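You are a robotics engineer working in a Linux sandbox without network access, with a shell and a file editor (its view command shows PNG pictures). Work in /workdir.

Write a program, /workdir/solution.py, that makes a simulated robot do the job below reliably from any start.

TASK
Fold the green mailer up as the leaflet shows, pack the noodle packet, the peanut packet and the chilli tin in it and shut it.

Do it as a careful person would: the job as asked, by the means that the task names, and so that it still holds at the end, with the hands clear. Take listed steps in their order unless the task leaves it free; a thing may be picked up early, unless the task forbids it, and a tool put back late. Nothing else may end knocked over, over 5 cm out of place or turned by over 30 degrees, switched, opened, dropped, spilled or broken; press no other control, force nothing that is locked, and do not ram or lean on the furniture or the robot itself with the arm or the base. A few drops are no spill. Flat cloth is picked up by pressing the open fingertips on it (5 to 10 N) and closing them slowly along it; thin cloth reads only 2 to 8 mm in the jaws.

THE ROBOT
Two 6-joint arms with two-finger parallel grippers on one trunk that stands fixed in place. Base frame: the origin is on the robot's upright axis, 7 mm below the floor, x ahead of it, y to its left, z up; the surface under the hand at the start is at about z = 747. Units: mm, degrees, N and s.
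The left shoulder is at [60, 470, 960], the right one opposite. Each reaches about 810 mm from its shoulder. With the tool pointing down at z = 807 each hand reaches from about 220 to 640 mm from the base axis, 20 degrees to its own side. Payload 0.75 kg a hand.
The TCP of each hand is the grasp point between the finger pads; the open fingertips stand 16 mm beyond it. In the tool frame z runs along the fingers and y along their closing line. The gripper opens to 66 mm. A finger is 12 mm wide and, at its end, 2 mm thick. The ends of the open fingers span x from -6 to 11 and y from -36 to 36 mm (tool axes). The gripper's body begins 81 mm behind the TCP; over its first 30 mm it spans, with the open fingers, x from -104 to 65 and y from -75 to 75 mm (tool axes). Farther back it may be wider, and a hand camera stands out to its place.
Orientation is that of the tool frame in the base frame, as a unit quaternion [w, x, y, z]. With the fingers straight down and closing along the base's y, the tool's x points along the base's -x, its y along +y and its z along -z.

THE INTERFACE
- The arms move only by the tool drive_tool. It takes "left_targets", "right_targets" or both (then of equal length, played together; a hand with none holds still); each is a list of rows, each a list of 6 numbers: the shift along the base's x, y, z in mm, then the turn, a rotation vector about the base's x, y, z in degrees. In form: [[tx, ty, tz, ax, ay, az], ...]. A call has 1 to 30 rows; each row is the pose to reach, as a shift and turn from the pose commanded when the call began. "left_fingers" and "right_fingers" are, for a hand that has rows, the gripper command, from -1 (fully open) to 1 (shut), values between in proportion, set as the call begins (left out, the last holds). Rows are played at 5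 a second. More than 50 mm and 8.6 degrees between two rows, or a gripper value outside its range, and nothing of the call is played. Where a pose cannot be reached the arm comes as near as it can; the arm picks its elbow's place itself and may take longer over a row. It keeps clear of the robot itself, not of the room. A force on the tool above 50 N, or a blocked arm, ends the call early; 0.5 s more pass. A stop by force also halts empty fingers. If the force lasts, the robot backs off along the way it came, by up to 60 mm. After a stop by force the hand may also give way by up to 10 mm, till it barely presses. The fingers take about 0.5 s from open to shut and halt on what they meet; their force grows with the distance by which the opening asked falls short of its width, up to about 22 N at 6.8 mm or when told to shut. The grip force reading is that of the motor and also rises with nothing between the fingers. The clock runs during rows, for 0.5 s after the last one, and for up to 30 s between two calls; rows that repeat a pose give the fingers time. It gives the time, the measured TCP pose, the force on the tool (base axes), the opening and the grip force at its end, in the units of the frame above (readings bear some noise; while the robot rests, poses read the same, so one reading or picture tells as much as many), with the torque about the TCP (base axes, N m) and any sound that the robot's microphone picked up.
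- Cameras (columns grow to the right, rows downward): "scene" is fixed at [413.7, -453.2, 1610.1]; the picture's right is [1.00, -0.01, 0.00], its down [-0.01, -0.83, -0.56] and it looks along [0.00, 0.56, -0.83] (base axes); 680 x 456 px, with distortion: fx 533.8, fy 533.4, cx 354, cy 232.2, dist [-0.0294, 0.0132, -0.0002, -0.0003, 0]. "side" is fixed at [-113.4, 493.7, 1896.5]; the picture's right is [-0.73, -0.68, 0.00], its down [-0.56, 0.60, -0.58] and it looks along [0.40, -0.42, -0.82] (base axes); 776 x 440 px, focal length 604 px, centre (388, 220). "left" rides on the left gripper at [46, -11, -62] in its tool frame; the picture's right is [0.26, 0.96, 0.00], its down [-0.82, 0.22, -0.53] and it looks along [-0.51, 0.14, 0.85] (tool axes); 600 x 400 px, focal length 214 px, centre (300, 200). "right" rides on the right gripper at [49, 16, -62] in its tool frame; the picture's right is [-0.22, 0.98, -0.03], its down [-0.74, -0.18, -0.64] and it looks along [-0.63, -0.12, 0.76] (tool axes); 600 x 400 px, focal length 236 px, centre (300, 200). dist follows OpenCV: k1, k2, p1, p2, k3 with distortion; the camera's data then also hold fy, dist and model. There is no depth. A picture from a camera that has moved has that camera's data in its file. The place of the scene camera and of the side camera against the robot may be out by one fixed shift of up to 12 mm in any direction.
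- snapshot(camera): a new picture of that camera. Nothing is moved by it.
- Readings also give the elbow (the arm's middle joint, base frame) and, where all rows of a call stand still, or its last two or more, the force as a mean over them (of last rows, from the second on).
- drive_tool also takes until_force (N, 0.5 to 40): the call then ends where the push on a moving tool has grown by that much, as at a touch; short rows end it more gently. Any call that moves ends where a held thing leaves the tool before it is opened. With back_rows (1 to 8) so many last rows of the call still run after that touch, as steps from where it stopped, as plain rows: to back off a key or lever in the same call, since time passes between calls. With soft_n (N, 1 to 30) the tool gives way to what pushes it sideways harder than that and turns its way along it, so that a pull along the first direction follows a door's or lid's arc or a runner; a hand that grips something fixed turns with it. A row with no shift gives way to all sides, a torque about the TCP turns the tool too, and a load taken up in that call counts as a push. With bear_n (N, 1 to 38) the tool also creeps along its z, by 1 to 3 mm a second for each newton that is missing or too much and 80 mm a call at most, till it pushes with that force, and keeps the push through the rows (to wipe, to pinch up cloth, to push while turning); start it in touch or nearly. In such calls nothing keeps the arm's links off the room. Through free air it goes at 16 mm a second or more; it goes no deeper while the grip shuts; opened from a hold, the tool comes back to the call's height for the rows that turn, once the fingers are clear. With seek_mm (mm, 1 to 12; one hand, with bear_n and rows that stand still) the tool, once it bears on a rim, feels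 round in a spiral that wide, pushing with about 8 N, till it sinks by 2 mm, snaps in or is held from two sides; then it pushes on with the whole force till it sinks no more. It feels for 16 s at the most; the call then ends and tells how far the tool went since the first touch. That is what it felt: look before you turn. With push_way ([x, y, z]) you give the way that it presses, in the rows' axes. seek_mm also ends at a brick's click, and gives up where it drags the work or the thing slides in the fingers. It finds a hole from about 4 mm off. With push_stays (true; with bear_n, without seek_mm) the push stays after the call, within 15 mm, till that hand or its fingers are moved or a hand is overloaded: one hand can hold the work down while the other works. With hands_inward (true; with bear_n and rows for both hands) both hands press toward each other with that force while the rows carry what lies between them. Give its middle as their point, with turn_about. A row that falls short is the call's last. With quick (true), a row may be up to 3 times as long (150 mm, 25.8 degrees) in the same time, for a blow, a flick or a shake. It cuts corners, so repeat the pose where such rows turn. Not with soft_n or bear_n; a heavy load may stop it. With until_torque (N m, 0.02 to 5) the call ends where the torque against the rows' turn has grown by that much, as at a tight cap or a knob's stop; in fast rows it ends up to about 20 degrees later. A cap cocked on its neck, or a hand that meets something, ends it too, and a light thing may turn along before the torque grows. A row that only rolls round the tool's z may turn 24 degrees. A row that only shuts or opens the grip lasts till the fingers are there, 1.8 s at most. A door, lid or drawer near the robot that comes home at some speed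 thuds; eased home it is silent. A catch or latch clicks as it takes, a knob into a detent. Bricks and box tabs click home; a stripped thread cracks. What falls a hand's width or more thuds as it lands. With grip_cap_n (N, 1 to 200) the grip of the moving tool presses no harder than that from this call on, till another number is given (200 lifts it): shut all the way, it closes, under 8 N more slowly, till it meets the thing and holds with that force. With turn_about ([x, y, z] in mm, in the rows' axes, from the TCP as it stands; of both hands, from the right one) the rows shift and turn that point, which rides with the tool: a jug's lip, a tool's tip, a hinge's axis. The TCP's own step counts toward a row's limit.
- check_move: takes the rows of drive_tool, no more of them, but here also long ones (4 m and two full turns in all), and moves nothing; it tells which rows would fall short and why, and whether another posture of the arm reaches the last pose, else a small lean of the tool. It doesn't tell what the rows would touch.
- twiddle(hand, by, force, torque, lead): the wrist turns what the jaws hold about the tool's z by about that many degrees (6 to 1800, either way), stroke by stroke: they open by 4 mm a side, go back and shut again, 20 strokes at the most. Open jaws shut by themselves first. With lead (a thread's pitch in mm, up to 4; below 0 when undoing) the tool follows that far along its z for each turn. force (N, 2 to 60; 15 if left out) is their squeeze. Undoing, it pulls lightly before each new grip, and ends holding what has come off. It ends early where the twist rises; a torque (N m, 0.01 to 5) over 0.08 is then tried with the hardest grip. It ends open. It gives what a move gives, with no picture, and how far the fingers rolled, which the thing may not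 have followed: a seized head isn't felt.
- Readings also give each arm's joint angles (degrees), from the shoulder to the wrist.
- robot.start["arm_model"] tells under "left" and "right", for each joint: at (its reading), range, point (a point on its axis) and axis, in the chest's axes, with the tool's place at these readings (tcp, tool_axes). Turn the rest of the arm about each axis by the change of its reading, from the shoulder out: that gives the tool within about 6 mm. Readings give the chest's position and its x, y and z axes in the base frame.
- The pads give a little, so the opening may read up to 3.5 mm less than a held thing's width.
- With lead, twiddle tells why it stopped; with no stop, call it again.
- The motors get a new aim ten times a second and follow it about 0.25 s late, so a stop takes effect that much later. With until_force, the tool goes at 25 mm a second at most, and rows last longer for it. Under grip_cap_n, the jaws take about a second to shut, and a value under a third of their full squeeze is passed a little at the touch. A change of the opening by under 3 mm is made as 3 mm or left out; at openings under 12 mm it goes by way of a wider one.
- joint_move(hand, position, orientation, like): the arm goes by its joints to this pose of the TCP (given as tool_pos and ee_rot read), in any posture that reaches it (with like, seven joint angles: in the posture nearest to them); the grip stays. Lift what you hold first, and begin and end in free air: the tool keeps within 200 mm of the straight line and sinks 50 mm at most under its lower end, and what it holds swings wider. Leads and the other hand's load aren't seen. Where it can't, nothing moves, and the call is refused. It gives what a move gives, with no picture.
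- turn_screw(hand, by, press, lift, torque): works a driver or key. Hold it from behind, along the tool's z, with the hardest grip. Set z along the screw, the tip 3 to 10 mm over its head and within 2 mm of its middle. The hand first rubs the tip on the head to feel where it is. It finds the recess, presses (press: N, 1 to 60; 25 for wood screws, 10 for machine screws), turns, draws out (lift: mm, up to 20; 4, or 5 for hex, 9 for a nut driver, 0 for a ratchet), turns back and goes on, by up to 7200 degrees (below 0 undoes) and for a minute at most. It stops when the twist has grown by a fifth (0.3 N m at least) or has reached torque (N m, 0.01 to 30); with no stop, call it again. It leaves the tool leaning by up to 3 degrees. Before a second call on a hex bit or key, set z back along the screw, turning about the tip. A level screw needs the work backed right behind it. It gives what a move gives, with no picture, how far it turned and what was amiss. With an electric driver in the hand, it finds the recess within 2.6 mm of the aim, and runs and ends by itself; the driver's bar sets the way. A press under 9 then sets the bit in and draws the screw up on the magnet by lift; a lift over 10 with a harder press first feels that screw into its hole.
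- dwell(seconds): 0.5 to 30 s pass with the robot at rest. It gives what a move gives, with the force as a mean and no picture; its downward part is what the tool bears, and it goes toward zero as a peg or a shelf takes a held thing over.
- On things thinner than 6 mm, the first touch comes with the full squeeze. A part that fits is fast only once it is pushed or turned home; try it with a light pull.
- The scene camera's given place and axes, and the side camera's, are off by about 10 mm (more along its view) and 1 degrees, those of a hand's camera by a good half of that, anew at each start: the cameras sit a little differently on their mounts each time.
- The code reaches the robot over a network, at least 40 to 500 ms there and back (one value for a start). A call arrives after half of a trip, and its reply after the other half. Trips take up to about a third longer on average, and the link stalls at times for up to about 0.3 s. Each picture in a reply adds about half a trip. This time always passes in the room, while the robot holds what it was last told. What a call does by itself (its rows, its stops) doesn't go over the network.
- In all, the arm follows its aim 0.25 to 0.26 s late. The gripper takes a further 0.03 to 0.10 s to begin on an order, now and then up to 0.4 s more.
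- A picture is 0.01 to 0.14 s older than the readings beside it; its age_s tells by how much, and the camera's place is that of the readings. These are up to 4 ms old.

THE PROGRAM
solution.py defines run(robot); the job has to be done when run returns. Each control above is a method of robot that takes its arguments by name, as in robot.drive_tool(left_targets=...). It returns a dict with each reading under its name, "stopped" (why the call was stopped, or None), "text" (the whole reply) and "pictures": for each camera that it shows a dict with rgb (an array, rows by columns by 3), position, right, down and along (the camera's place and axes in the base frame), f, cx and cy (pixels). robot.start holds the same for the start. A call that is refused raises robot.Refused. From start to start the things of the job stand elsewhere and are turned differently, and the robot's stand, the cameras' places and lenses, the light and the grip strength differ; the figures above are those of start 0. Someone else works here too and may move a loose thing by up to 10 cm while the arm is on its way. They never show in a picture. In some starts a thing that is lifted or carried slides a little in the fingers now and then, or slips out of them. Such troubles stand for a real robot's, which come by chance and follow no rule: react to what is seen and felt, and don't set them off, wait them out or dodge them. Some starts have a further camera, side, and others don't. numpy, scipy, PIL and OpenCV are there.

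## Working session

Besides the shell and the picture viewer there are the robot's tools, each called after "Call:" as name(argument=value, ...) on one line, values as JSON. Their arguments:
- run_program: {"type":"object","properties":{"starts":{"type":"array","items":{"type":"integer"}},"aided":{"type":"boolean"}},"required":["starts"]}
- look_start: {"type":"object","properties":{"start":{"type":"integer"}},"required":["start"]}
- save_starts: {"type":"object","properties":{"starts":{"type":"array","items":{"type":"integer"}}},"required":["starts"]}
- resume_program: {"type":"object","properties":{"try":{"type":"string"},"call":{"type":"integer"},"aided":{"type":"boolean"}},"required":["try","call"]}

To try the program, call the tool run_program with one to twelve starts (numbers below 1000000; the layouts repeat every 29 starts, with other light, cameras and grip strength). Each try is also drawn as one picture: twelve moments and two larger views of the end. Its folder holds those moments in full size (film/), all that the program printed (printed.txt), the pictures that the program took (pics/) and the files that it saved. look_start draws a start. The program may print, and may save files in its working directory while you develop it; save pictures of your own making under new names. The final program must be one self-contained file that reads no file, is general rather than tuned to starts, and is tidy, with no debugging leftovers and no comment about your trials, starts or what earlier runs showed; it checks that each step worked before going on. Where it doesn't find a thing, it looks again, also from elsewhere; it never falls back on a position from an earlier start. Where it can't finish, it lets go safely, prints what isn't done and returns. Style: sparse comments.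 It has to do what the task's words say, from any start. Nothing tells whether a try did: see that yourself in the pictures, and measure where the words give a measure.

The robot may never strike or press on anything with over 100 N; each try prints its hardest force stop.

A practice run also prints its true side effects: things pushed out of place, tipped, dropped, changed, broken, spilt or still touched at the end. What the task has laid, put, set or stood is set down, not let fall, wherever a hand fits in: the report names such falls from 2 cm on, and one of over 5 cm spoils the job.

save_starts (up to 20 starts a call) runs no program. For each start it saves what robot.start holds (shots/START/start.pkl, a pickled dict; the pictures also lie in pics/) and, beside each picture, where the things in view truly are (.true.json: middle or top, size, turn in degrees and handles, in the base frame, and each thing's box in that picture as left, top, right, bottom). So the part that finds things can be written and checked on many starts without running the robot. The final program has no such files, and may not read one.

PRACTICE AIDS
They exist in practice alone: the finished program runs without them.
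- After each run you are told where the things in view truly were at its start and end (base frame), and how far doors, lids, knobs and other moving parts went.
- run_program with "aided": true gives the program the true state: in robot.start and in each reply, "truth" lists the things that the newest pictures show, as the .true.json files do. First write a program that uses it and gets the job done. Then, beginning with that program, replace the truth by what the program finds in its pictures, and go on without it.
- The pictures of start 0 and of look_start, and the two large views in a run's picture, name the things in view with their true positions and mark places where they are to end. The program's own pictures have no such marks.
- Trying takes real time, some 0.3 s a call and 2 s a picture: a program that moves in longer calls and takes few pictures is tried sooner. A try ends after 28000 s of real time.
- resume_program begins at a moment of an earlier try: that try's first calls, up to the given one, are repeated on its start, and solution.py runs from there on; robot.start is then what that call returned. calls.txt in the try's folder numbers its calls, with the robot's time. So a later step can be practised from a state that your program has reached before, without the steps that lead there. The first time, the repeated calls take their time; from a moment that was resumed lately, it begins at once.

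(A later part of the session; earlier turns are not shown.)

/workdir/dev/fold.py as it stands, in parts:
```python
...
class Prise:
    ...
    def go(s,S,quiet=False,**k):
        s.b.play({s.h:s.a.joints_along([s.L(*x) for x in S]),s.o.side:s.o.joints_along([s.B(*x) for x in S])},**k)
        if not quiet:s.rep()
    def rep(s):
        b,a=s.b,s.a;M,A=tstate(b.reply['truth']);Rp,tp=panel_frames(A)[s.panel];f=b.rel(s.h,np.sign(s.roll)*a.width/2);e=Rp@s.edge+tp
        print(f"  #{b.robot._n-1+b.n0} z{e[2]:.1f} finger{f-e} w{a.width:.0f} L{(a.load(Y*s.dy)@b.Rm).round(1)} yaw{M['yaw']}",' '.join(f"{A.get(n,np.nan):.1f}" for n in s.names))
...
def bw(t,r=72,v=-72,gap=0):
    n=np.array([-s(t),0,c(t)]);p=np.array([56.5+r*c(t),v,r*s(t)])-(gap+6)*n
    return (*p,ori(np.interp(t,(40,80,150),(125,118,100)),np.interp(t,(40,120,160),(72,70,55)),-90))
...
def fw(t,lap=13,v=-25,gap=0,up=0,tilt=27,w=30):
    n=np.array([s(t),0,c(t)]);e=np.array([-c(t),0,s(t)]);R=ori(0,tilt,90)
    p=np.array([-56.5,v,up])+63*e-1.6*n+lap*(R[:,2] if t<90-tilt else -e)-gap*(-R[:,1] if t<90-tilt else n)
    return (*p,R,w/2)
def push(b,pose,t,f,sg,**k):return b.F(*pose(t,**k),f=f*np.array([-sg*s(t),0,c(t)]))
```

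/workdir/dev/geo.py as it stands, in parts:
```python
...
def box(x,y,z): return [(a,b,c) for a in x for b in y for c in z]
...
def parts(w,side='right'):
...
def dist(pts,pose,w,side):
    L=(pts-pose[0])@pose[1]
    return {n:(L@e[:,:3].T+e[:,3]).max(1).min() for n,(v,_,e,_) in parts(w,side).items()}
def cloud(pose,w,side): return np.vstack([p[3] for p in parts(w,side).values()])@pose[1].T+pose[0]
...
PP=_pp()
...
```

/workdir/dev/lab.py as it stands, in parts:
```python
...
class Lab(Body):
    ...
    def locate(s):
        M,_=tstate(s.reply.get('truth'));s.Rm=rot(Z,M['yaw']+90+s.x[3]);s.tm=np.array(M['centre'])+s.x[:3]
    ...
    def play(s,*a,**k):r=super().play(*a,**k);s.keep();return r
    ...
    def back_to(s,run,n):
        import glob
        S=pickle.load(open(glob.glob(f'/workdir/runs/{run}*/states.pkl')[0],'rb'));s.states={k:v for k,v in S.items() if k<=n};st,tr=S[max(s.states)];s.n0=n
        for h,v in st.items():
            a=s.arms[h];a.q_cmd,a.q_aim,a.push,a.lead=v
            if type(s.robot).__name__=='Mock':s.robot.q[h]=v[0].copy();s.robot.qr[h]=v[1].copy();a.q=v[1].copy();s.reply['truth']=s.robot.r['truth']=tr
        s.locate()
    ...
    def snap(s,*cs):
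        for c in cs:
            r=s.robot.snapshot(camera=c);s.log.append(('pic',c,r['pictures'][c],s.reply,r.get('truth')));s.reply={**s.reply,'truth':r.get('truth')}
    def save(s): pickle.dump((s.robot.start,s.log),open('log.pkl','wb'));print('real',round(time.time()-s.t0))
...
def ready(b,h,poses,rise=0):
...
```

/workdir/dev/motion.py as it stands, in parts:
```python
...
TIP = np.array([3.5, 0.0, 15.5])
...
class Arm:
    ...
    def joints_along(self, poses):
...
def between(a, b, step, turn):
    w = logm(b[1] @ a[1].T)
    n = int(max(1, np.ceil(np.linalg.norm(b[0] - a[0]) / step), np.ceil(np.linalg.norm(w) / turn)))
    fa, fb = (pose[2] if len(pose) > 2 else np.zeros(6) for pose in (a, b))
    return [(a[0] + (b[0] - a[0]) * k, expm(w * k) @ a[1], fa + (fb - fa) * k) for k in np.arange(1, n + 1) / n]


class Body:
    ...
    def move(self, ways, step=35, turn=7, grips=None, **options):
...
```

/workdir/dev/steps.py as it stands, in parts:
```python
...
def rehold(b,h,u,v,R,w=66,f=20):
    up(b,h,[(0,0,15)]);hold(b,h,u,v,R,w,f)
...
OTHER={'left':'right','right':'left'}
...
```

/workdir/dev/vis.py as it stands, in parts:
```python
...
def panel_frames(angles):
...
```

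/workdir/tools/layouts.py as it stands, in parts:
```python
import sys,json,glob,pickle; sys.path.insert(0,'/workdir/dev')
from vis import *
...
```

Call:
resume_program(try="050_start0", call=49, aided=true)

```text
start 0: the program ran to its end; ended at 133 s after 15 calls; force stops 0; side effects: kit box is still touched; kit box front is still touched; picture: runs/052_start0/film.png
truly, at the start (base frame, mm): green mailer middle [368.0, -96.0, 749.0], turned -99.0 degrees; noodle packet middle [299.0, 245.0, 764.0], turned 94.0 degrees; green mailer inside top [372.0, -96.0, 750.0], turned -99.0 degrees; peanut packet middle [365.0, 238.0, 764.0], turned 97.0 degrees; chilli tin middle [504.0, 223.0, 764.0], turned 102.0 degrees; small goods board middle [394.0, 239.0, 751.0], turned -87.0 degrees; green mailer front wall middle [282.0, -81.0, 749.0], turned to 0.0 degrees (shut 90.0, open 0.0); green mailer left front ear middle [302.0, 32.0, 749.0], turned to -0.0 degrees (shut 90.0, open 0.0); green mailer left inner wall middle [400.0, 96.0, 749.0], turned to 0.0 degrees (shut 90.0, open 0.0); green mailer left outer wall middle [389.0, 28.0, 749.0], turned to -0.0 degrees (shut 90.0, open 0.0); green mailer left wall top middle [394.0, 62.0, 749.0], turned to 0.0 degrees (shut 90.0, open 0.0); green mailer right front ear middle [264.0, -195.0, 749.0], turned to -0.0 degrees (shut 90.0, open 0.0); green mailer right outer wall middle [348.0, -219.0, 749.0], turned to -0.0 degrees (shut 90.0, open 0.0); green mailer back wall middle [455.0, -110.0, 749.0], turned to -0.0 degrees (shut 90.0, open 0.0); green mailer left back ear middle [472.0, 3.0, 749.0], turned to 0.0 degrees (shut 90.0, open 0.0); green mailer right wall top middle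 [342.0, -253.0, 749.0], turned to 0.0 degrees (shut 90.0, open 0.0)
truly, at the end (base frame, mm): green mailer middle [393.0, -117.0, 749.0], turned -99.0 degrees; noodle packet middle [299.0, 245.0, 764.0], turned 94.0 degrees; green mailer inside top [397.0, -117.0, 750.0], turned -99.0 degrees; peanut packet middle [365.0, 238.0, 764.0], turned 97.0 degrees; chilli tin middle [504.0, 223.0, 764.0], turned 102.0 degrees; green mailer front wall middle [314.0, -105.0, 769.0], turned to 41.4 degrees (shut 90.0, open 0.0); green mailer left outer wall middle [412.0, 7.0, 749.0], turned to 0.1 degrees (shut 90.0, open 0.0); green mailer left back ear middle [488.0, -15.0, 769.0], turned to 0.0 degrees (shut 90.0, open 0.0); green mailer back wall middle [472.0, -129.0, 770.0], turned to 41.7 degrees (shut 90.0, open 0.0); green mailer left wall top middle [417.0, 42.0, 749.0], turned to -0.0 degrees (shut 90.0, open 0.0); green mailer right front ear middle [298.0, -218.0, 769.0], turned to 0.0 degrees (shut 90.0, open 0.0); green mailer left front ear middle [332.0, 9.0, 769.0], turned to 0.0 degrees (shut 90.0, open 0.0); green mailer left inner wall middle [422.0, 75.0, 749.0], turned to -0.0 degrees (shut 90.0, open 0.0); green mailer right outer wall middle [374.0, -240.0, 749.0], turned to 0.0 degrees (shut 90.0, open 0.0); green mailer left lid wing middle [551.0, -34.0, 828.0], turned to 0.0 degrees (shut 90.0, open 0.0); green mailer lid middle [536.0, -138.0, 828.0], turned to 0.6 degrees (shut 90.0, open 0.0)
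truly, parts that move: green mailer front wall turns from 90 (shut) to 0 (open) degrees: 0 at the start, 0 to 41.4 on the way, 41.4 at the end; green mailer left front ear turns from 90 (shut) to 0 (open) degrees: -0 at the start, -0 to -0 on the way, 0 at the end; green mailer left inner wall turns from 90 (shut) to 0 (open) degrees: 0 at the start, 0 to 0 on the way, -0 at the end; green mailer left outer wall turns from 90 (shut) to 0 (open) degrees: -0 at the start, -0 to 0.1 on the way, 0.1 at the end; green mailer left wall top turns from 90 (shut) to 0 (open) degrees: 0 at the start, 0 to 0 on the way, -0 at the end; green mailer right front ear turns from 90 (shut) to 0 (open) degrees: -0 at the start, -0 to -0 on the way, 0 at the end; green mailer right outer wall turns from 90 (shut) to 0 (open) degrees: -0 at the start, -0 to -0 on the way, 0 at the end; green mailer back wall turns from 90 (shut) to 0 (open) degrees: -0 at the start, -0 to 42 on the way, 41.7 at the end
  #52 z2.5 finger[ 0.  -0.4 -0.4] w55 L[4.1 1.1 0.5] yaw-100.0 2.3
  #53 z1.2 finger[-6.   0.2 -1.4] w66 L[-0.5 -1.5  0.4] yaw-100.0 1.1
  #54 z1.0 finger[-0.1  0.8 -1.4] w58 L[ 3.   1.  -3.8] yaw-99.0 0.9
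  #55 z4.1 finger[ 0.2  0.8 -1.2] w55 L[ 6.1  2.1 -1.3] yaw-99.0 3.7
  #56 z8.1 finger[ 0.2  0.6 -1.1] w55 L[5.7 1.3 0. ] yaw-99.0 7.4
  #57 z11.7 finger[ 0.6  0.4 -1.1] w55 L[ 6.   2.  -0.8] yaw-99.0 10.7
  #58 z14.9 finger[ 0.6 -0.  -1.1] w55 L[ 6.1  1.9 -0.4] yaw-99.0 13.7
  #59 z18.0 finger[-0.2 -0.5 -0.8] w55 L[ 6.1  2.8 -0.4] yaw-99.0 16.6
  #60 z21.8 finger[-0.4 -0.6 -1.2] w55 L[ 4.9 -0.7  3.8] yaw-99.0 20.3
  #61 z25.1 finger[-0.  -0.1 -0.8] w55 L[ 4.6 -0.4  4.2] yaw-99.0 23.5
  #62 z30.4 finger[-0.   0.1 -0.8] w55 L[5.5 1.4 2.7] yaw-99.0 28.9
  #63 z36.3 finger[-0.4  0.  -0.6] w55 L[5.6 1.8 1.8] yaw-99.0 35.2
  #64 z41.5 finger[-0.6  0.1 -0.9] w55 L[4.5 0.3 2. ] yaw-99.0 41.3
real 46
```

```bash
cd /workdir && cat > solution.py <<'E'
import sys; sys.path.insert(0,'/workdir/dev')
from fold import *
def run(robot):
    b=Lab(robot);F=b.F;h='right';R=[h];b.back_to('052',64);a=b.arms[h]
    P=Prise(b,h,'front',(-119.4,-25),7,90)
    P.go([(t,5,0,2,0,7+(t-10)*.4) for t in (44,48,52,56,60,60,60,60,60,60,60,60)]);P.go([(55,0,0,2,0,25),(40,0,0,12,0,25)],grips={h:66},grip_cap_n=200)
    up(b,h,[(0,0,50)]);rehold(b,'left',0,180,ori(-75,43,0),66,24)
    ready(b,h,[F(*bw(38,v=-190)),F(*bw(38)),F(*bw(90)),F(*bw(160))],rise=130)
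    b.move({h:[F(*bw(36,v=-160))]*3+[F(*bw(36))]},grips={h:0});b.dy[h]=0;b.snap('scene')
    b.move({h:[push(b,bw,t,3*min(1,(t-36)/50),1) for t in list(np.linspace(40,158,14))+[158]*20]});b.rep('top',R)
    b.move({h:[F(*bw(t)) for t in np.linspace(150,75,7)]+[F(*bw(75,v=-190))]});b.rep('back',R);b.locate()
    t0=float(b.ang('front'));t0=t0 if t0>5 else 30
    ready(b,h,[F(*fw(t0,gap=8,up=50)),F(*fw(t0)),F(*fw(90)),F(*fw(160))],rise=60)
    b.move({h:[F(*fw(t0,gap=8,up=40)),F(*fw(t0,gap=8))]},step=15,grips={h:30});b.dy[h]=-15
    b.move({h:[push(b,fw,t,4*min(1,(t-t0)/50),-1) for t in list(np.linspace(t0,158,14))+[158]*20]});b.rep('top',R)
    b.move({h:[F(*fw(t)) for t in np.linspace(150,75,7)]+[F(*fw(75,up=50))]});b.rep('front');b.snap('scene','right')
    b.save()
E
./mk
```

```text
ok 23
```

Call:
resume_program(try="052_start0", call=64, aided=true)

```text
start 0: the program ran to its end; ended at 175 s after 23 calls; force stops 0; side effects: kit box left inner is still touched; picture: runs/053_start0/film.png
truly, at the start (base frame, mm): green mailer middle [368.0, -96.0, 749.0], turned -99.0 degrees; noodle packet middle [299.0, 245.0, 764.0], turned 94.0 degrees; green mailer inside top [372.0, -96.0, 750.0], turned -99.0 degrees; peanut packet middle [365.0, 238.0, 764.0], turned 97.0 degrees; chilli tin middle [504.0, 223.0, 764.0], turned 102.0 degrees; small goods board middle [394.0, 239.0, 751.0], turned -87.0 degrees; green mailer front wall middle [282.0, -81.0, 749.0], turned to 0.0 degrees (shut 90.0, open 0.0); green mailer left front ear middle [302.0, 32.0, 749.0], turned to -0.0 degrees (shut 90.0, open 0.0); green mailer left inner wall middle [400.0, 96.0, 749.0], turned to 0.0 degrees (shut 90.0, open 0.0); green mailer left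 outer wall middle [389.0, 28.0, 749.0], turned to -0.0 degrees (shut 90.0, open 0.0); green mailer left wall top middle [394.0, 62.0, 749.0], turned to 0.0 degrees (shut 90.0, open 0.0); green mailer right front ear middle [264.0, -195.0, 749.0], turned to -0.0 degrees (shut 90.0, open 0.0); green mailer right outer wall middle [348.0, -219.0, 749.0], turned to -0.0 degrees (shut 90.0, open 0.0); green mailer back wall middle [455.0, -110.0, 749.0], turned to -0.0 degrees (shut 90.0, open 0.0); green mailer left back ear middle [472.0, 3.0, 749.0], turned to 0.0 degrees (shut 90.0, open 0.0); green mailer right wall top middle [342.0, -253.0, 749.0], turned to 0.0 degrees (shut 90.0, open 0.0)
truly, at the end (base frame, mm): green mailer middle [384.0, -114.0, 749.0], turned -100.0 degrees; noodle packet middle [299.0, 245.0, 764.0], turned 94.0 degrees; green mailer inside top [388.0, -114.0, 750.0], turned -100.0 degrees; peanut packet middle [365.0, 238.0, 764.0], turned 97.0 degrees; chilli tin middle [504.0, 223.0, 764.0], turned 102.0 degrees; green mailer left inner wall middle [418.0, 78.0, 749.0], turned to 0.4 degrees (shut 90.0, open 0.0); green mailer left wall top middle [412.0, 44.0, 749.0], turned to -0.4 degrees (shut 90.0, open 0.0); green mailer left outer wall middle [406.0, 10.0, 749.0], turned to 0.0 degrees (shut 90.0, open 0.0); green mailer left back ear middle [467.0, -12.0, 778.0], turned to -3.7 degrees (shut 90.0, open 0.0); green mailer left front ear middle [322.0, 14.0, 763.0], turned to 1.2 degrees (shut 90.0, open 0.0); green mailer front wall middle [301.0, -99.0, 763.0], turned to 26.1 degrees (shut 90.0, open 0.0); green mailer lid middle [462.0, -127.0, 865.0], turned to 1.1 degrees (shut 90.0, open 0.0); green mailer right lid wing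 middle [427.0, -218.0, 868.0], turned to 54.2 degrees (shut 90.0, open 0.0); green mailer left lid wing middle [480.0, -24.0, 865.0], turned to 0.0 degrees (shut 90.0, open 0.0); green mailer right front ear middle [281.0, -212.0, 762.0], turned to -0.2 degrees (shut 90.0, open 0.0); green mailer back wall middle [446.0, -125.0, 780.0], turned to 78.5 degrees (shut 90.0, open 0.0)
truly, parts that move: green mailer front wall turns from 90 (shut) to 0 (open) degrees: 0 at the start, 0 to 41.3 on the way, 26.1 at the end; green mailer left front ear turns from 90 (shut) to 0 (open) degrees: -0 at the start, -0 to 1.2 on the way, 1.2 at the end; green mailer left inner wall turns from 90 (shut) to 0 (open) degrees: 0 at the start, 0 to 0.5 on the way, 0.4 at the end; green mailer left outer wall turns from 90 (shut) to 0 (open) degrees: -0 at the start, -0.4 to 0.1 on the way, 0 at the end; green mailer left wall top turns from 90 (shut) to 0 (open) degrees: 0 at the start, -0.4 to 0 on the way, -0.4 at the end; green mailer right front ear turns from 90 (shut) to 0 (open) degrees: -0 at the start, -0.2 to -0 on the way, -0.2 at the end; green mailer right outer wall turns from 90 (shut) to 0 (open) degrees: -0 at the start, -0 to 0.4 on the way, 0.4 at the end; green mailer back wall turns from 90 (shut) to 0 (open) degrees: -0 at the start, -0 to 141.2 on the way, 78.5 at the end
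  #65 z36.5 finger[43.8 -4.5 28.1] w26 L[ 0.3 -1.8 -1.8] yaw-99.0 35.5
  #66 z36.5 finger[-9.4 -0.1  3.8] w66 L[-0.  -0.2 -2.2] yaw-99.0 35.5
   ready right room 5 pitch 51
top      #77 r[  3.1 -71.   45.7] e[11.2  1.  13.1] F[ 4 -1 10] L[ -4   0 -12] w0 M[ 388 -113  749] -99/0 back=141 bearL=-8 bearR=-8 lid=6 wingR=22
back     #78 r[  81.  -191.5   68.3] e[ 0.1 -1.5  0.3] F[ 7  1 -6] L[ 0  1 -1] w0 M[ 387 -113  749] -99/0 bearL=-1 bearR=-1 wingR=22
  ! {'right hand out of reach, approached as far as the arm can': "row 4 (row 4: the arm would meet the robot's body; short by 13.0 mm and 0.0 degrees)"}
top      #84 r[ 17.9 -29.2  42.4] e[ 2.  -4.2  8.6] F[-3 -5  2] L[ 11  13 -11] w30 M[ 384 -114  749] -100/0 back=78 bearL=-4 bearR=-1 fearL=1 front=26 lid=1 wingR=54
front    #85 l[  7.6 178.3   5.6] e[1.1 1.3 0.1] F[ 1  2 34] L[  4  -4 -34] w66 r[-44.9 -24.7 124.2] e[-0.6  0.3 12.7] F[ 0  1 -5] L[ 12  19 -15] w30 M[ 384 -114  749] -100/0 back=78 bearL=-4 fearL=1 front=26 lid=1 wingR=54
real 84
```

View /workdir/runs/053_start0/film.png

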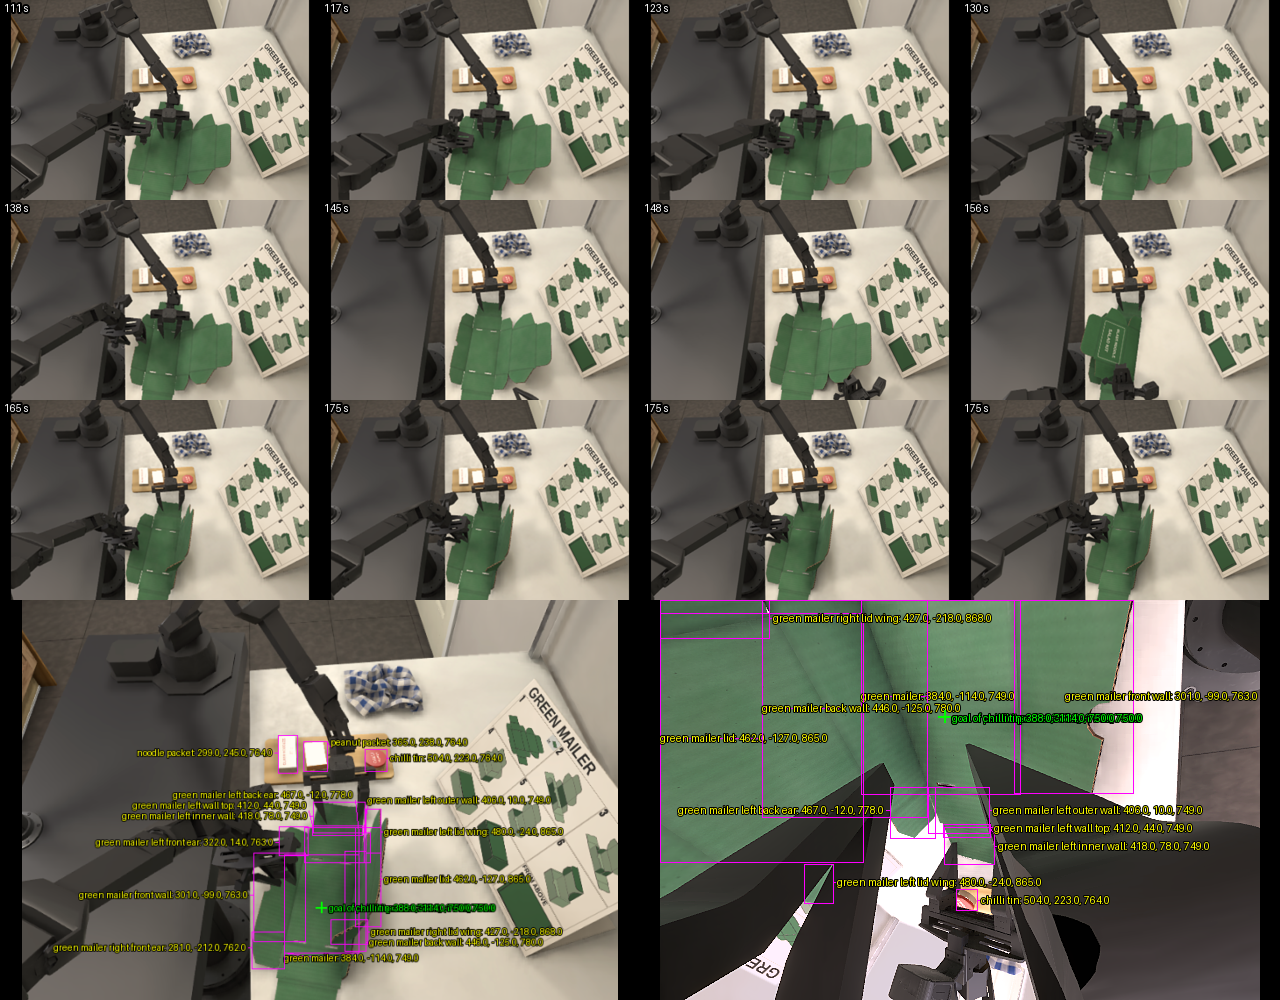

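```bash
cd /workdir && cat tools/layouts.py && python3 tools/layouts.py | head -40
```

```text
import sys,json,glob,pickle; sys.path.insert(0,'/workdir/dev')
from vis import *
def layout(n):
    T={}
    for f in glob.glob(f'/workdir/shots/{n}/pics/*.true.json'):
        d=json.load(open(f))
        for t in (d if isinstance(d,list) else [v for v in d.values() if isinstance(v,list)][0]):T[t['name']]=t
    return T
if __name__=='__main__':
    import geo
    ims=[];k=.24
    for n in range(29):
        T=layout(n);im=np.full((200,260,3),255,np.uint8)
        px=lambda p:np.round(np.c_[130-np.array(p)[...,1].ravel()*k,198-np.array(p)[...,0].ravel()*k]).astype(np.int32)
        cv2.rectangle(im,(0,int(198-183*k)),(258,200),(150,150,150),-1)
        if 'green mailer' in T:
            M=T['green mailer'];R=rot(np.eye(3)[2],M['yaw']+90)[:2,:2]
            for _,_,_,p in PANELS.values():cv2.polylines(im,[px(np.array(p)@R.T+M['centre'][:2])],True,(0,140,0))
        for nm,col in(('small goods board',(0,120,200)),('noodle packet',(0,0,0)),('peanut packet',(0,100,255)),('chilli tin',(0,0,255))):
            if nm in T:
                t=T[nm];R=rot(np.eye(3)[2],t['yaw'])[:2,:2];cv2.polylines(im,[px((np.array([[1,1],[1,-1],[-1,-1],[-1,1]])*t['size'][:2]/2)@R.T+t['centre'][:2])],True,col)
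        for y in(470,-470):
            for r in(606,745):cv2.circle(im,tuple(map(int,px([60,y])[0])),int(r*k),(255,170,170))
        cv2.putText(im,str(n),(3,14),0,.5,(0,0,0));cv2.rectangle(im,(0,0),(259,199),(0,0,0));ims.append(im)
    geo.sheet(ims,'/workdir/view/a.png',6)
    print(layout(0).keys(),layout(0)['noodle packet'])
dict_keys(['green mailer', 'noodle packet', 'green mailer inside', 'peanut packet', 'chilli tin', 'small goods board', 'green mailer front wall', 'green mailer left front ear', 'green mailer left inner wall', 'green mailer left outer wall', 'green mailer left wall top', 'green mailer right front ear', 'green mailer right outer wall', 'green mailer back wall', 'green mailer left back ear', 'green mailer right wall top']) {'name': 'noodle packet', 'centre': [299.0, 245.0, 764.0], 'size': [97.0, 43.0, 18.0], 'yaw': 94.0, 'tilt': 0, 'foot_top_z': [756.0, 773.0], 'box': [302, 64, 372, 113]}
```

View /workdir/view/a.png

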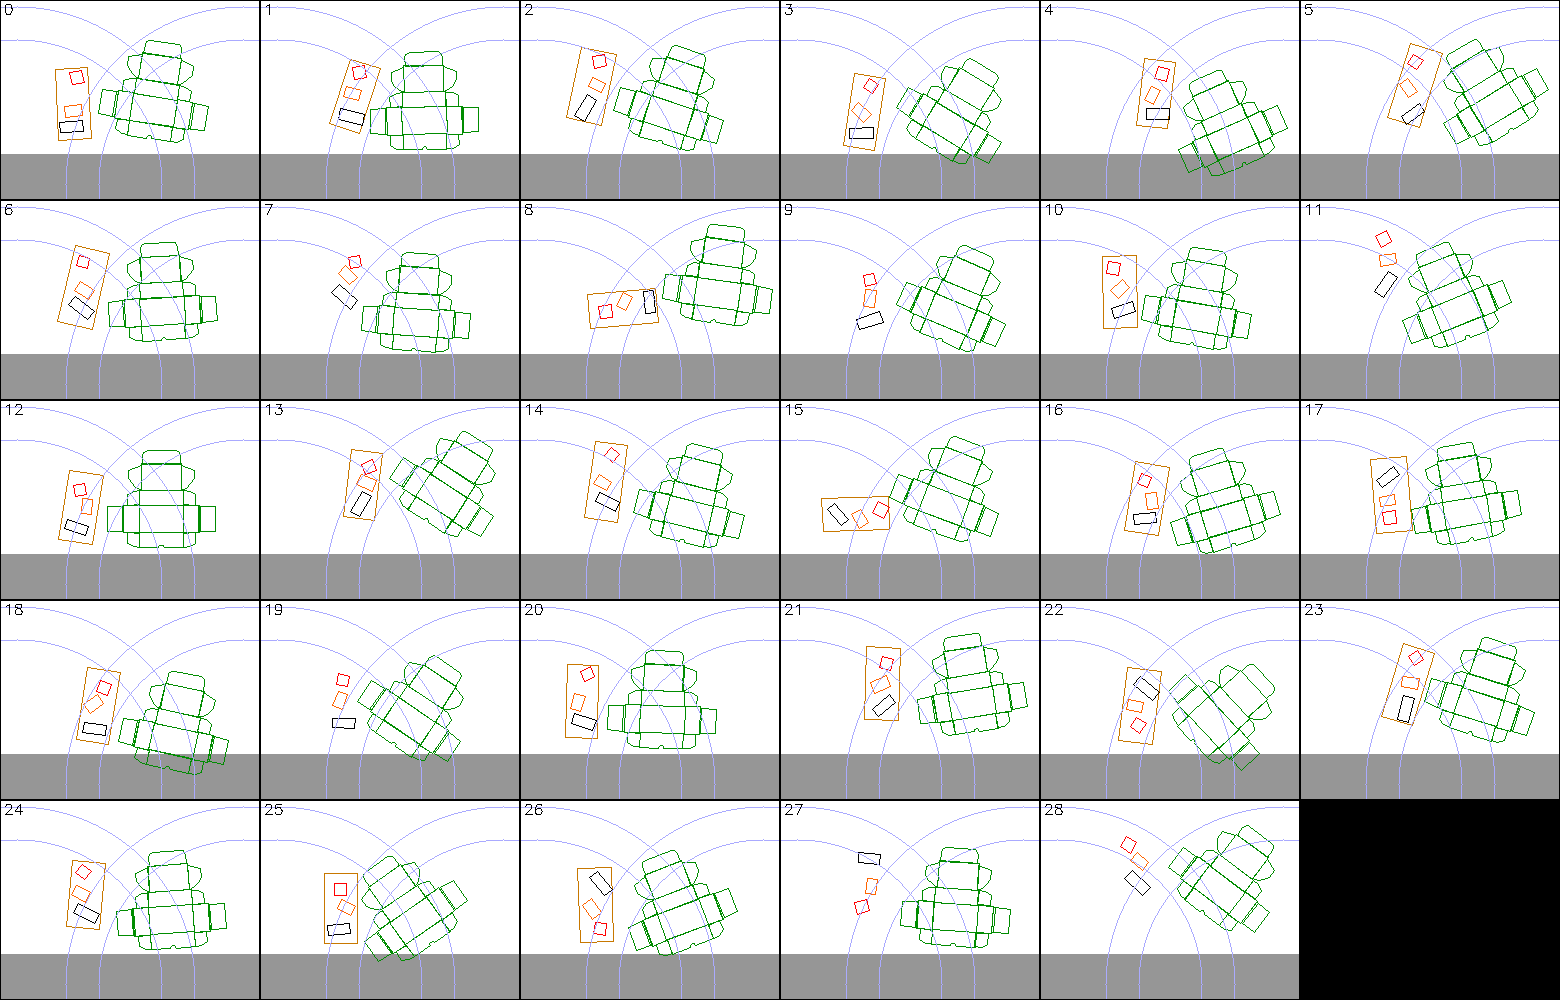

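```bash
cd /workdir && cut -c1-60 runs/053_start0/calls.txt | tail -24 | head -14; cat >> dev/fold.py <<'E'
def moment(t,rest,L=181):return .057*L*max(0,min(t-rest,.38*t+9))
def both(b,h,poses,k=.5,**kw):
    """moves h through the poses while the other hand braces against the push"""
    a,o=b.arms[h],b.arms[OTHER[h]];p0,R0,w0=o.aim();way=[];last=a.aim()
    for p in poses:way+=between(last,p,30,7);last=p
    hold=[(p0,R0,np.r_[-k*w[:2],w0[2],0,0,np.cross(p-p0,-k*w[:3]*[1,1,0])[2]]) for p,R,w in way]
    return b.play({h:a.joints_along(way),o.side:o.joints_along(hold)},**kw)
def fw(t,lap=11,v=-25,gap=0,up=0,w=30):
    tilt=np.interp(t,(35,100),(10,27))
    n=np.array([s(t),0,c(t)]);e=np.array([-c(t),0,s(t)]);R=ori(0,tilt,90)
    p=np.array([-56.5,v,up])+63*e-1.6*n+lap*(R[:,2] if t<90-tilt else -e)-gap*(-R[:,1] if t<90-tilt else n)
    return (*p,R,w/2)
E
cat > solution.py <<'E'
import sys; sys.path.insert(0,'/workdir/dev')
from fold import *
def run(robot):
    b=Lab(robot);F=b.F;h='right';R=[h];b.back_to('053',74);a=b.arms[h];b.dy[h]=0;b.snap('scene')
    both(b,h,[push(b,bw,t,moment(t,42)/72,1) for t in list(np.linspace(40,156,14))+[156]*20]);b.rep('top',R)
    both(b,h,[push(b,bw,t,moment(t,88)/72,1) for t in np.linspace(150,80,7)]+[F(*bw(80,v=-190)),F(-60,-190,90,ori(45,15,0))]);b.rep('back',R);b.locate()
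    t0=30
    ready(b,h,[F(*fw(t0,gap=8,up=50,v=-170)),F(*fw(t0)),F(*fw(90)),F(*fw(160))])
    b.move({h:[F(*fw(t0,gap=8,up=40)),F(*fw(t0,gap=8))]},step=25,grips={h:30});b.dy[h]=-15;b.rep('dock',R)
    both(b,h,[push(b,fw,t,moment(t,35)/55,-1) for t in np.linspace(t0,90,7)]);b.rep('90')
    both(b,h,[push(b,fw,t,moment(t,35)/55,-1) for t in list(np.linspace(98,156,7))+[156]*20]);b.rep('top',R)
    both(b,h,[push(b,fw,t,moment(t,88)/55,-1) for t in np.linspace(150,78,7)]+[F(*fw(78,up=50))]);b.rep('front');b.snap('scene','right')
    b.save()
E
./mk
```

```text
64 132.5 s drive_tool
65 135.7 s drive_tool
66 136.7 s drive_tool
67 137.7 s drive_tool
68 138.7 s drive_tool
69 140.3 s drive_tool
70 141.7 s drive_tool
71 142.7 s joint_move
72 145.2 s joint_move
73 146.3 s joint_move
74 148.1 s drive_tool
75 148.1 s snapshot
76 154.7 s drive_tool
77 156.1 s drive_tool
ok 11
```

Call:
resume_program(try="053_start0", call=74, aided=true)

```text
start 0: the program crashed; ended at 161 s after 5 calls; force stops 0; side effects: kit box right front ear is still touched; kit box left side is still touched; kit box left inner is still touched; picture: runs/054_start0/film.png
truly, at the start (base frame, mm): green mailer middle [368.0, -96.0, 749.0], turned -99.0 degrees; noodle packet middle [299.0, 245.0, 764.0], turned 94.0 degrees; green mailer inside top [372.0, -96.0, 750.0], turned -99.0 degrees; peanut packet middle [365.0, 238.0, 764.0], turned 97.0 degrees; chilli tin middle [504.0, 223.0, 764.0], turned 102.0 degrees; small goods board middle [394.0, 239.0, 751.0], turned -87.0 degrees; green mailer front wall middle [282.0, -81.0, 749.0], turned to 0.0 degrees (shut 90.0, open 0.0); green mailer left front ear middle [302.0, 32.0, 749.0], turned to -0.0 degrees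 (shut 90.0, open 0.0); green mailer left inner wall middle [400.0, 96.0, 749.0], turned to 0.0 degrees (shut 90.0, open 0.0); green mailer left outer wall middle [389.0, 28.0, 749.0], turned to -0.0 degrees (shut 90.0, open 0.0); green mailer left wall top middle [394.0, 62.0, 749.0], turned to 0.0 degrees (shut 90.0, open 0.0); green mailer right front ear middle [264.0, -195.0, 749.0], turned to -0.0 degrees (shut 90.0, open 0.0); green mailer right outer wall middle [348.0, -219.0, 749.0], turned to -0.0 degrees (shut 90.0, open 0.0); green mailer back wall middle [455.0, -110.0, 749.0], turned to -0.0 degrees (shut 90.0, open 0.0); green mailer left back ear middle [472.0, 3.0, 749.0], turned to 0.0 degrees (shut 90.0, open 0.0); green mailer right wall top middle [342.0, -253.0, 749.0], turned to 0.0 degrees (shut 90.0, open 0.0)
truly, at the end (base frame, mm): green mailer middle [328.0, -66.0, 749.0], turned -122.0 degrees; noodle packet middle [299.0, 245.0, 764.0], turned 94.0 degrees; green mailer inside top [332.0, -68.0, 750.0], turned -122.0 degrees; peanut packet middle [365.0, 238.0, 764.0], turned 97.0 degrees; chilli tin middle [504.0, 223.0, 764.0], turned 102.0 degrees; green mailer left wall top middle [414.0, 69.0, 749.0], turned to -0.1 degrees (shut 90.0, open 0.0); green mailer left inner wall middle [432.0, 98.0, 749.0], turned to 0.1 degrees (shut 90.0, open 0.0); green mailer left outer wall middle [395.0, 40.0, 749.0], turned to -0.0 degrees (shut 90.0, open 0.0); green mailer left back ear middle [456.0, -11.0, 769.0], turned to 0.0 degrees (shut 90.0, open 0.0); green mailer left front ear middle [321.0, 75.0, 766.0], turned to 0.0 degrees (shut 90.0, open 0.0); green mailer right lid wing middle [387.0, -226.0, 837.0], turned to 22.1 degrees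 (shut 90.0, open 0.0); green mailer right back ear middle [333.0, -205.0, 769.0], turned to 0.0 degrees (shut 90.0, open 0.0); green mailer right inner wall middle [224.0, -230.0, 749.0], turned to -0.0 degrees (shut 90.0, open 0.0); green mailer right wall top middle [243.0, -201.0, 749.0], turned to -0.0 degrees (shut 90.0, open 0.0); green mailer left lid wing middle [504.0, -53.0, 831.0], turned to 0.0 degrees (shut 90.0, open 0.0); green mailer right outer wall middle [261.0, -171.0, 749.0], turned to 0.0 degrees (shut 90.0, open 0.0)
truly, parts that move: green mailer front wall turns from 90 (shut) to 0 (open) degrees: 0 at the start, 0 to 41.3 on the way, 35.4 at the end; green mailer left front ear turns from 90 (shut) to 0 (open) degrees: -0 at the start, -0 to -0 on the way, 0 at the end; green mailer left inner wall turns from 90 (shut) to 0 (open) degrees: 0 at the start, 0 to 0.3 on the way, 0.1 at the end; green mailer left outer wall turns from 90 (shut) to 0 (open) degrees: -0 at the start, -0 to 0.1 on the way, -0 at the end; green mailer left wall top turns from 90 (shut) to 0 (open) degrees: 0 at the start, -0.3 to 0 on the way, -0.1 at the end; green mailer right front ear turns from 90 (shut) to 0 (open) degrees: -0 at the start, -0 to -0 on the way, 0 at the end; green mailer right outer wall turns from 90 (shut) to 0 (open) degrees: -0 at the start, -0 to -0 on the way, 0 at the end; green mailer back wall turns from 90 (shut) to 0 (open) degrees: -0 at the start, -0 to 47.5 on the way, 47.4 at the end
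top      #77 r[ -5.1 -77.1  35.4] e[ 1.7 -5.2  0.5] F[ 7 -5  7] L[ -2   7 -14] w0 M[328 -66 749] -122/0 back=47 lid=15 wingR=37
back     #78 r[ -60.5 -188.6   90.5] e[-0.5  1.4  0.5] F[ 6  4 -2] L[ 0 -1 -1] w0 M[328 -66 749] -122/0 wingR=22
Traceback (most recent call last):
  File "solution.py", line 8, in run
    ready(b,h,[F(*fw(t0,gap=8,up=50,v=-170)),F(*fw(t0)),F(*fw(90)),F(*fw(160))])
    ~~~~~^^^^^^^^^^^^^^^^^^^^^^^^^^^^^^^^^^^^^^^^^^^^^^^^^^^^^^^^^^^^^^^^^^^^^^^
  File "/workdir/dev/lab.py", line 105, in ready
    b.jump(h,poses[0],best[1])
    ~~~~~~^^^^^^^^^^^^^^^^^^^^
  File "/workdir/dev/lab.py", line 35, in jump
    def jump(s,*a,**k):super().jump(*a,**k);s.keep()
                       ~~~~~~~~~~~~^^^^^^^^
  File "/workdir/dev/motion.py", line 128, in jump
    self.take(self.robot.joint_move(hand=side, position=p.tolist(), orientation=to_quat(R), like=np.insert(q_cmd, 2, 0).tolist()))
              ~~~~~~~~~~~~~~~~~~~~~^^^^^^^^^^^^^^^^^^^^^^^^^^^^^^^^^^^^^^^^^^^^^^^^^^^^^^^^^^^^^^^^^^^^^^^^^^^^^^^^^^^^^^^^^^^^^^
Refused: it found no way there; nothing moved
```

```bash
cd /workdir && cat >> dev/geo.py <<'E'
def clear(pose,w,side,angles,skip=('base',)):
    F=panel_frames(angles);best=(99,'')
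    for n,(R,t) in F.items():
        if n in skip or abs(R[2,2]-1)<1e-6:continue
        d=dist(PP[n][::3]@R.T+t,pose,w,side);k=min(d,key=d.get);best=min(best,(round(d[k]-1.6),k+'-'+n))
    for k,p in parts(w,side).items():
        if k[0]!='f':best=min(best,(round((p[0]@pose[1].T+pose[0])[:,2].min()-1.6),k+'-table'))
    return best
def apart(l,wl,r,wr):return round(min(dist(cloud(l,wl,'left')[::2],r,wr,'right').values()))
def reach(side,pose,box):
    Rm=rot(Z,box[2]);tm=np.array([*box[:2],749.]);pw,Rw=Rm@pose[0]+tm,Rm@pose[1];out=[]
    q,m=CH[side].ik(pw-Rw@TIP,Rw,np.array([0,0,90,0,90,0.]));f=q.copy();f[[3,5]]-=180*np.sign(f[[3,5]]);f[4]*=-1
    return (q,m),CH[side].ik(pw-Rw@TIP,Rw,f)
E
cat > /tmp/s.py <<'E'
import sys;sys.path.insert(0,'/workdir/dev')
from fold import *
import geo,itertools
BOX=[(390,-70,0),(380,-150,0),(370,-232,0)]
print('back hold')
res=[]
for u,v,az,t,roll in itertools.product((-50,),(45,60),(-30,-40,-50,-60,-70),(30,36,42),(0,180)):
    pose=(np.array([u,v,3.]),ori(az,t,roll));R=[geo.reach('left',pose,B) for B in BOX]
    room=[round(max(r[0][1],r[1][1])) for r in R]
    if min(room)<3:continue
    best=max([a for a in range(100,135,3) if geo.clear(pose,66,'left',{'back':a})[0]>4] or [0])
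    res.append((best,u,v,az,t,roll,room,[r[0][0][3:].round() for r in R]))
for r in sorted(res,key=lambda r:-r[0])[:8]:print(r)
print('front hold')
res=[]
for u,v,az,t,roll in itertools.product((-25,-10,5,20),(55,70,82),(-50,-65,-80,-90,-100),(28,35,42),(0,180)):
    pose=(np.array([u,v,3.]),ori(az,t,roll));R=[geo.reach('left',pose,B) for B in BOX]
    room=[round(max(r[0][1],r[1][1])) for r in R]
    if min(room)<3:continue
    for w in(35,55):
        cl=min(geo.clear(pose,w,'left',{'back':85,'front':a}) for a in(60,80,92))
        res.append((cl,u,v,az,t,roll,w,room))
for r in sorted(res,key=lambda r:-r[0][0])[:12]:print(r)
E
time python3 /tmp/s.py
```

```text
back hold
(124, -50, 60, -40, 36, 180, [30, 20, 4], [array([-63.,  17., -97.]), array([ -42.,   26., -116.]), array([ -29.,   43., -130.])])
(118, -50, 60, -50, 36, 180, [31, 21, 7], [array([ -59.,    9., -111.]), array([ -34.,   19., -133.]), array([ -23.,   35., -143.])])
(115, -50, 60, -40, 42, 0, [30, 20, 5], [array([ 88., -17., -68.]), array([-60.,  23.,  82.]), array([-39.,  37.,  61.])])
(115, -50, 60, -50, 30, 180, [28, 20, 3], [array([ -23.,   16., -147.]), array([ -19.,   28., -148.]), array([ -15.,   47., -151.])])
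(112, -50, 45, -50, 42, 0, [29, 20, 5], [array([ 77., -10., -67.]), array([-52.,  16.,  65.]), array([-30.,  31.,  44.])])
(112, -50, 45, -60, 42, 0, [29, 21, 7], [array([ 8., -3., -7.]), array([-29.,   9.,  33.]), array([-17.,  25.,  23.])])
(112, -50, 45, -70, 42, 0, [29, 21, 7], [array([-75.,  -9.,  65.]), array([ 30.,   9., -35.]), array([ 3., 23., -5.])])
(112, -50, 60, -50, 42, 0, [31, 22, 8], [array([ 64., -10., -54.]), array([-59.,  14.,  72.]), array([-34.,  27.,  48.])])
front hold
((7, 'rail-wingL'), 5, 82, -80, 42, 0, 35, [27, 20, 8])
((5, 'rail-wingL'), 20, 82, -80, 42, 0, 35, [26, 18, 6])
((4, 'rail-fearL'), 20, 82, -65, 35, 0, 35, [28, 19, 4])
((2, 'rail-wingL'), 5, 82, -80, 42, 180, 35, [27, 20, 9])
((0, 'f--fearL'), 20, 82, -65, 35, 0, 55, [28, 19, 4])
((0, 'rail-wingL'), 20, 82, -80, 42, 180, 35, [26, 18, 7])
((-1, 'rail-wingL'), -10, 82, -90, 42, 0, 35, [27, 19, 7])
((-1, 'f--fearL'), 5, 82, -80, 42, 0, 55, [27, 20, 8])
((-1, 'f+-fearL'), 5, 82, -80, 42, 180, 55, [27, 20, 9])
((-1, 'rail-wingL'), 5, 82, -90, 42, 0, 35, [25, 18, 5])
((-1, 'rail-wingL'), 5, 82, -90, 42, 0, 55, [25, 18, 5])
((-1, 'rail-fearL'), 20, 82, -65, 42, 0, 35, [28, 20, 8])
real	0m2.019s
user	0m1.979s
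sys	0m0.089s
```

```bash
cd /workdir && cat > /tmp/s.py <<'E'
import sys;sys.path.insert(0,'/workdir/dev')
from fold import *
import geo,itertools
BOX=[(390,-70,0),(380,-150,0),(370,-232,0)]
res=[]
def work(t,v,tv):
    R=rot(X,tv)@ori(0,np.interp(t,(10,50),(7,22)),90);return np.array([-56.5-63*c(t),v,63*s(t)-max(0,t-45)])+R[:,1]*-33,R
for u,v,az,t,roll in itertools.product((-10,5,20,30),(45,55,70),(-30,-40,-50,-65,-80),(28,35,42),(0,180)):
    pose=(np.array([u,v,3.]),ori(az,t,roll));R=[geo.reach('left',pose,B) for B in BOX]
    room=[round(max(r[0][1],r[1][1])) for r in R]
    if min(room)<2:continue
    for w in(55,):
        cl=min(geo.clear(pose,w,'left',{'back':85,'front':a}) for a in(30,50,68))
        if cl[0]>0:res.append((cl,u,v,az,t,roll,w,room,[min(geo.apart(pose,w,work(a,vv,tv),66) for a in(0,40,68)) for vv,tv in((-25,0),(-50,0),(-25,15),(-25,30),(20,30))]))
for r in sorted(res,key=lambda r:-r[0][0])[:14]:print(r)
E
time python3 /tmp/s.py
```

```text
((3, 'f--fearL'), -10, 70, -80, 35, 0, 55, [27, 19, 3], [8, 20, 32, 41, 31])
((3, 'f+-fearL'), -10, 70, -80, 35, 180, 55, [28, 19, 5], [0, 17, 32, 66, 41])
((2, 'rail-fearL'), 5, 70, -65, 35, 0, 55, [28, 19, 3], [-1, 10, 29, 44, 37])
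real	0m0.799s
user	0m0.963s
sys	0m0.037s
```

```bash
cd /workdir && cat runs/043_start0/solution.py | head -14; cat runs/047_start0/solution.py; cat runs/047_start0/printed.txt | cut -c1-150 | head -12; cat runs/049_start0/solution.py | head -8
```

```text
import sys; sys.path.insert(0,'/workdir/dev')
from fold import *
def run(robot):
    b=Lab(robot);F=b.F;R=['right']
    H=ori(-60,43,0)
    b.jump('left',F(10,15,50,H));hold(b,'left',10,15,H,66,9);drag(b,'left',390,-120,-16)
    rehold(b,'left',0,55,H,66,24)
    go=prise(b,'right',(184,-136.1),V,(0,-82),-U,[0,1,2,4,7],2,panel='wingR',names=('back','lid','wingR'))
    go([(t,3) for t in(10,14,18,22,26,30,34,38,38,38)])
    go([(38,),(38,0,0,14)],grips={'right':66},grip_cap_n=200);b.locate();need(b,'wingR',6)
    t0=0
    b.move({'right':[F(*bfork(0,80,-135,-35)),F(*bfork(0,80,-124,-12)),F(*bfork(0,80,-122,-8.5),f=(0,0,-1)),F(*bfork(0,gap=-8.5))]},step=12);b.rep('in',R);b.snap('right')
    for t,w in((60,0),(60,2),(85,0),(85,1),(85,3),(85,9)):
        b.move({'right':[F(*bfork(k)) for k in np.linspace(t*.3,t,6)]+[F(*bfork(t))]*(5*w)});x=b.ang('back','lid','wingR');need(b,'back',20)
import sys; sys.path.insert(0,'/workdir/dev')
from fold import *
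def run(robot):
    b=Lab(robot);F=b.F;R=['right']
    H=ori(-60,43,0)
    b.back_to('043',9)
    lift(b,'right','wingR',(187,-136.1),37,2,12,names=('back','wingR'))
    t0=0
    b.move({'right':[F(*bfork(0,80,-135,-35)),F(*bfork(0,80,-124,-12)),F(*bfork(0,80,-122,-8.5),f=(0,0,-1)),F(*bfork(0,gap=-8.5))]},step=12);b.rep('in',R);b.snap('right')
    for t,w in((60,0),(60,2),(85,0),(85,1),(85,3),(85,9)):
        b.move({'right':[F(*bfork(k)) for k in np.linspace(t*.3,t,6)]+[F(*bfork(t))]*(5*w)});x=b.ang('back','lid','wingR');need(b,'back',20)
        b.move({'right':[F(*bfork(k)) for k in np.linspace(t,t*.35,5)[1:]]});print(t,w,x,b.ang('back','lid','wingR'),end=' | ')
    print();b.rep('85');b.move({'right':[F(*bfork(30,v=-160)),F(*bw(36,v=-160))]});rehold(b,'left',0,175,H,50)
    b.move({'right':[F(*bw(36,v=-160))]*3+[F(*bw(36))]},grips={'right':0});b.dy['right']=0
    for t,w in((120,0),(120,3),(150,0),(150,3)):
        b.move({'right':[F(*bw(k)) for k in np.linspace(t*.4,t,8)]+[F(*bw(t))]*(5*w)});b.rep('top',R)
        b.move({'right':[F(*bw(k)) for k in np.linspace(t,t*.45,7)[1:]]});print(t,w,b.ang('back','lid','wingR'))
    b.take(robot.dwell(seconds=10));b.rep('rest')
    b.save()
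  #16 z18.2 finger[-1.7  0.5 -1.6] w51 L[-1.3  2.8  2.1] yaw-104.0 3.2 10.2
  #17 z0.1 finger[-9.2 35.4 51.9] w22 L[-1.2 -0.9  0.6] yaw-104.0 0.1 -0.0
  #18 z0.0 finger[-6.2 -5.7 47. ] w66 L[-1.1 -1.2 -1.7] yaw-103.0 0.0 0.0
  #21 z19.4 finger[-4.1 -0.5 -2.9] w50 L[-2.7  1.2  3.2] yaw-101.0 3.9 9.4
  #22 z52.1 finger[-5.1 -1.9 -3.6] w33 L[-3.2 -0.3  2. ] yaw-100.0 3.5 50.1
  #23 z19.4 finger[ -9.9 -14.1  25.3] w66 L[-0.9 -1.  -0.2] yaw-100.0 0.0 21.0
in       #24 r[143.8 -99.5   0.8] e[-0.7  0.4  1.2] F[-5 -3  4] L[-2 -2 -3] w66 M[ 392 -119  749] -100/0 wingR=21
real 59
abort back 0
import sys; sys.path.insert(0,'/workdir/dev')
from fold import *
def run(robot):
    b=Lab(robot);F=b.F;h='right';R=[h];b.back_to('048',42)
    rehold(b,'left',8,55,ori(-85,40,0),40,24);up(b,h,[(0,-30,40)])
    lift(b,h,'front',(-119.4,-35),55,5);b.rep('A')
    up(b,h,[(0,0,50)]);rehold(b,'left',0,180,ori(-75,43,0),66,24)
    ready(b,h,[F(*bw(38,v=-190)),F(*bw(38)),F(*bw(90)),F(*bw(160))],rise=130)
```

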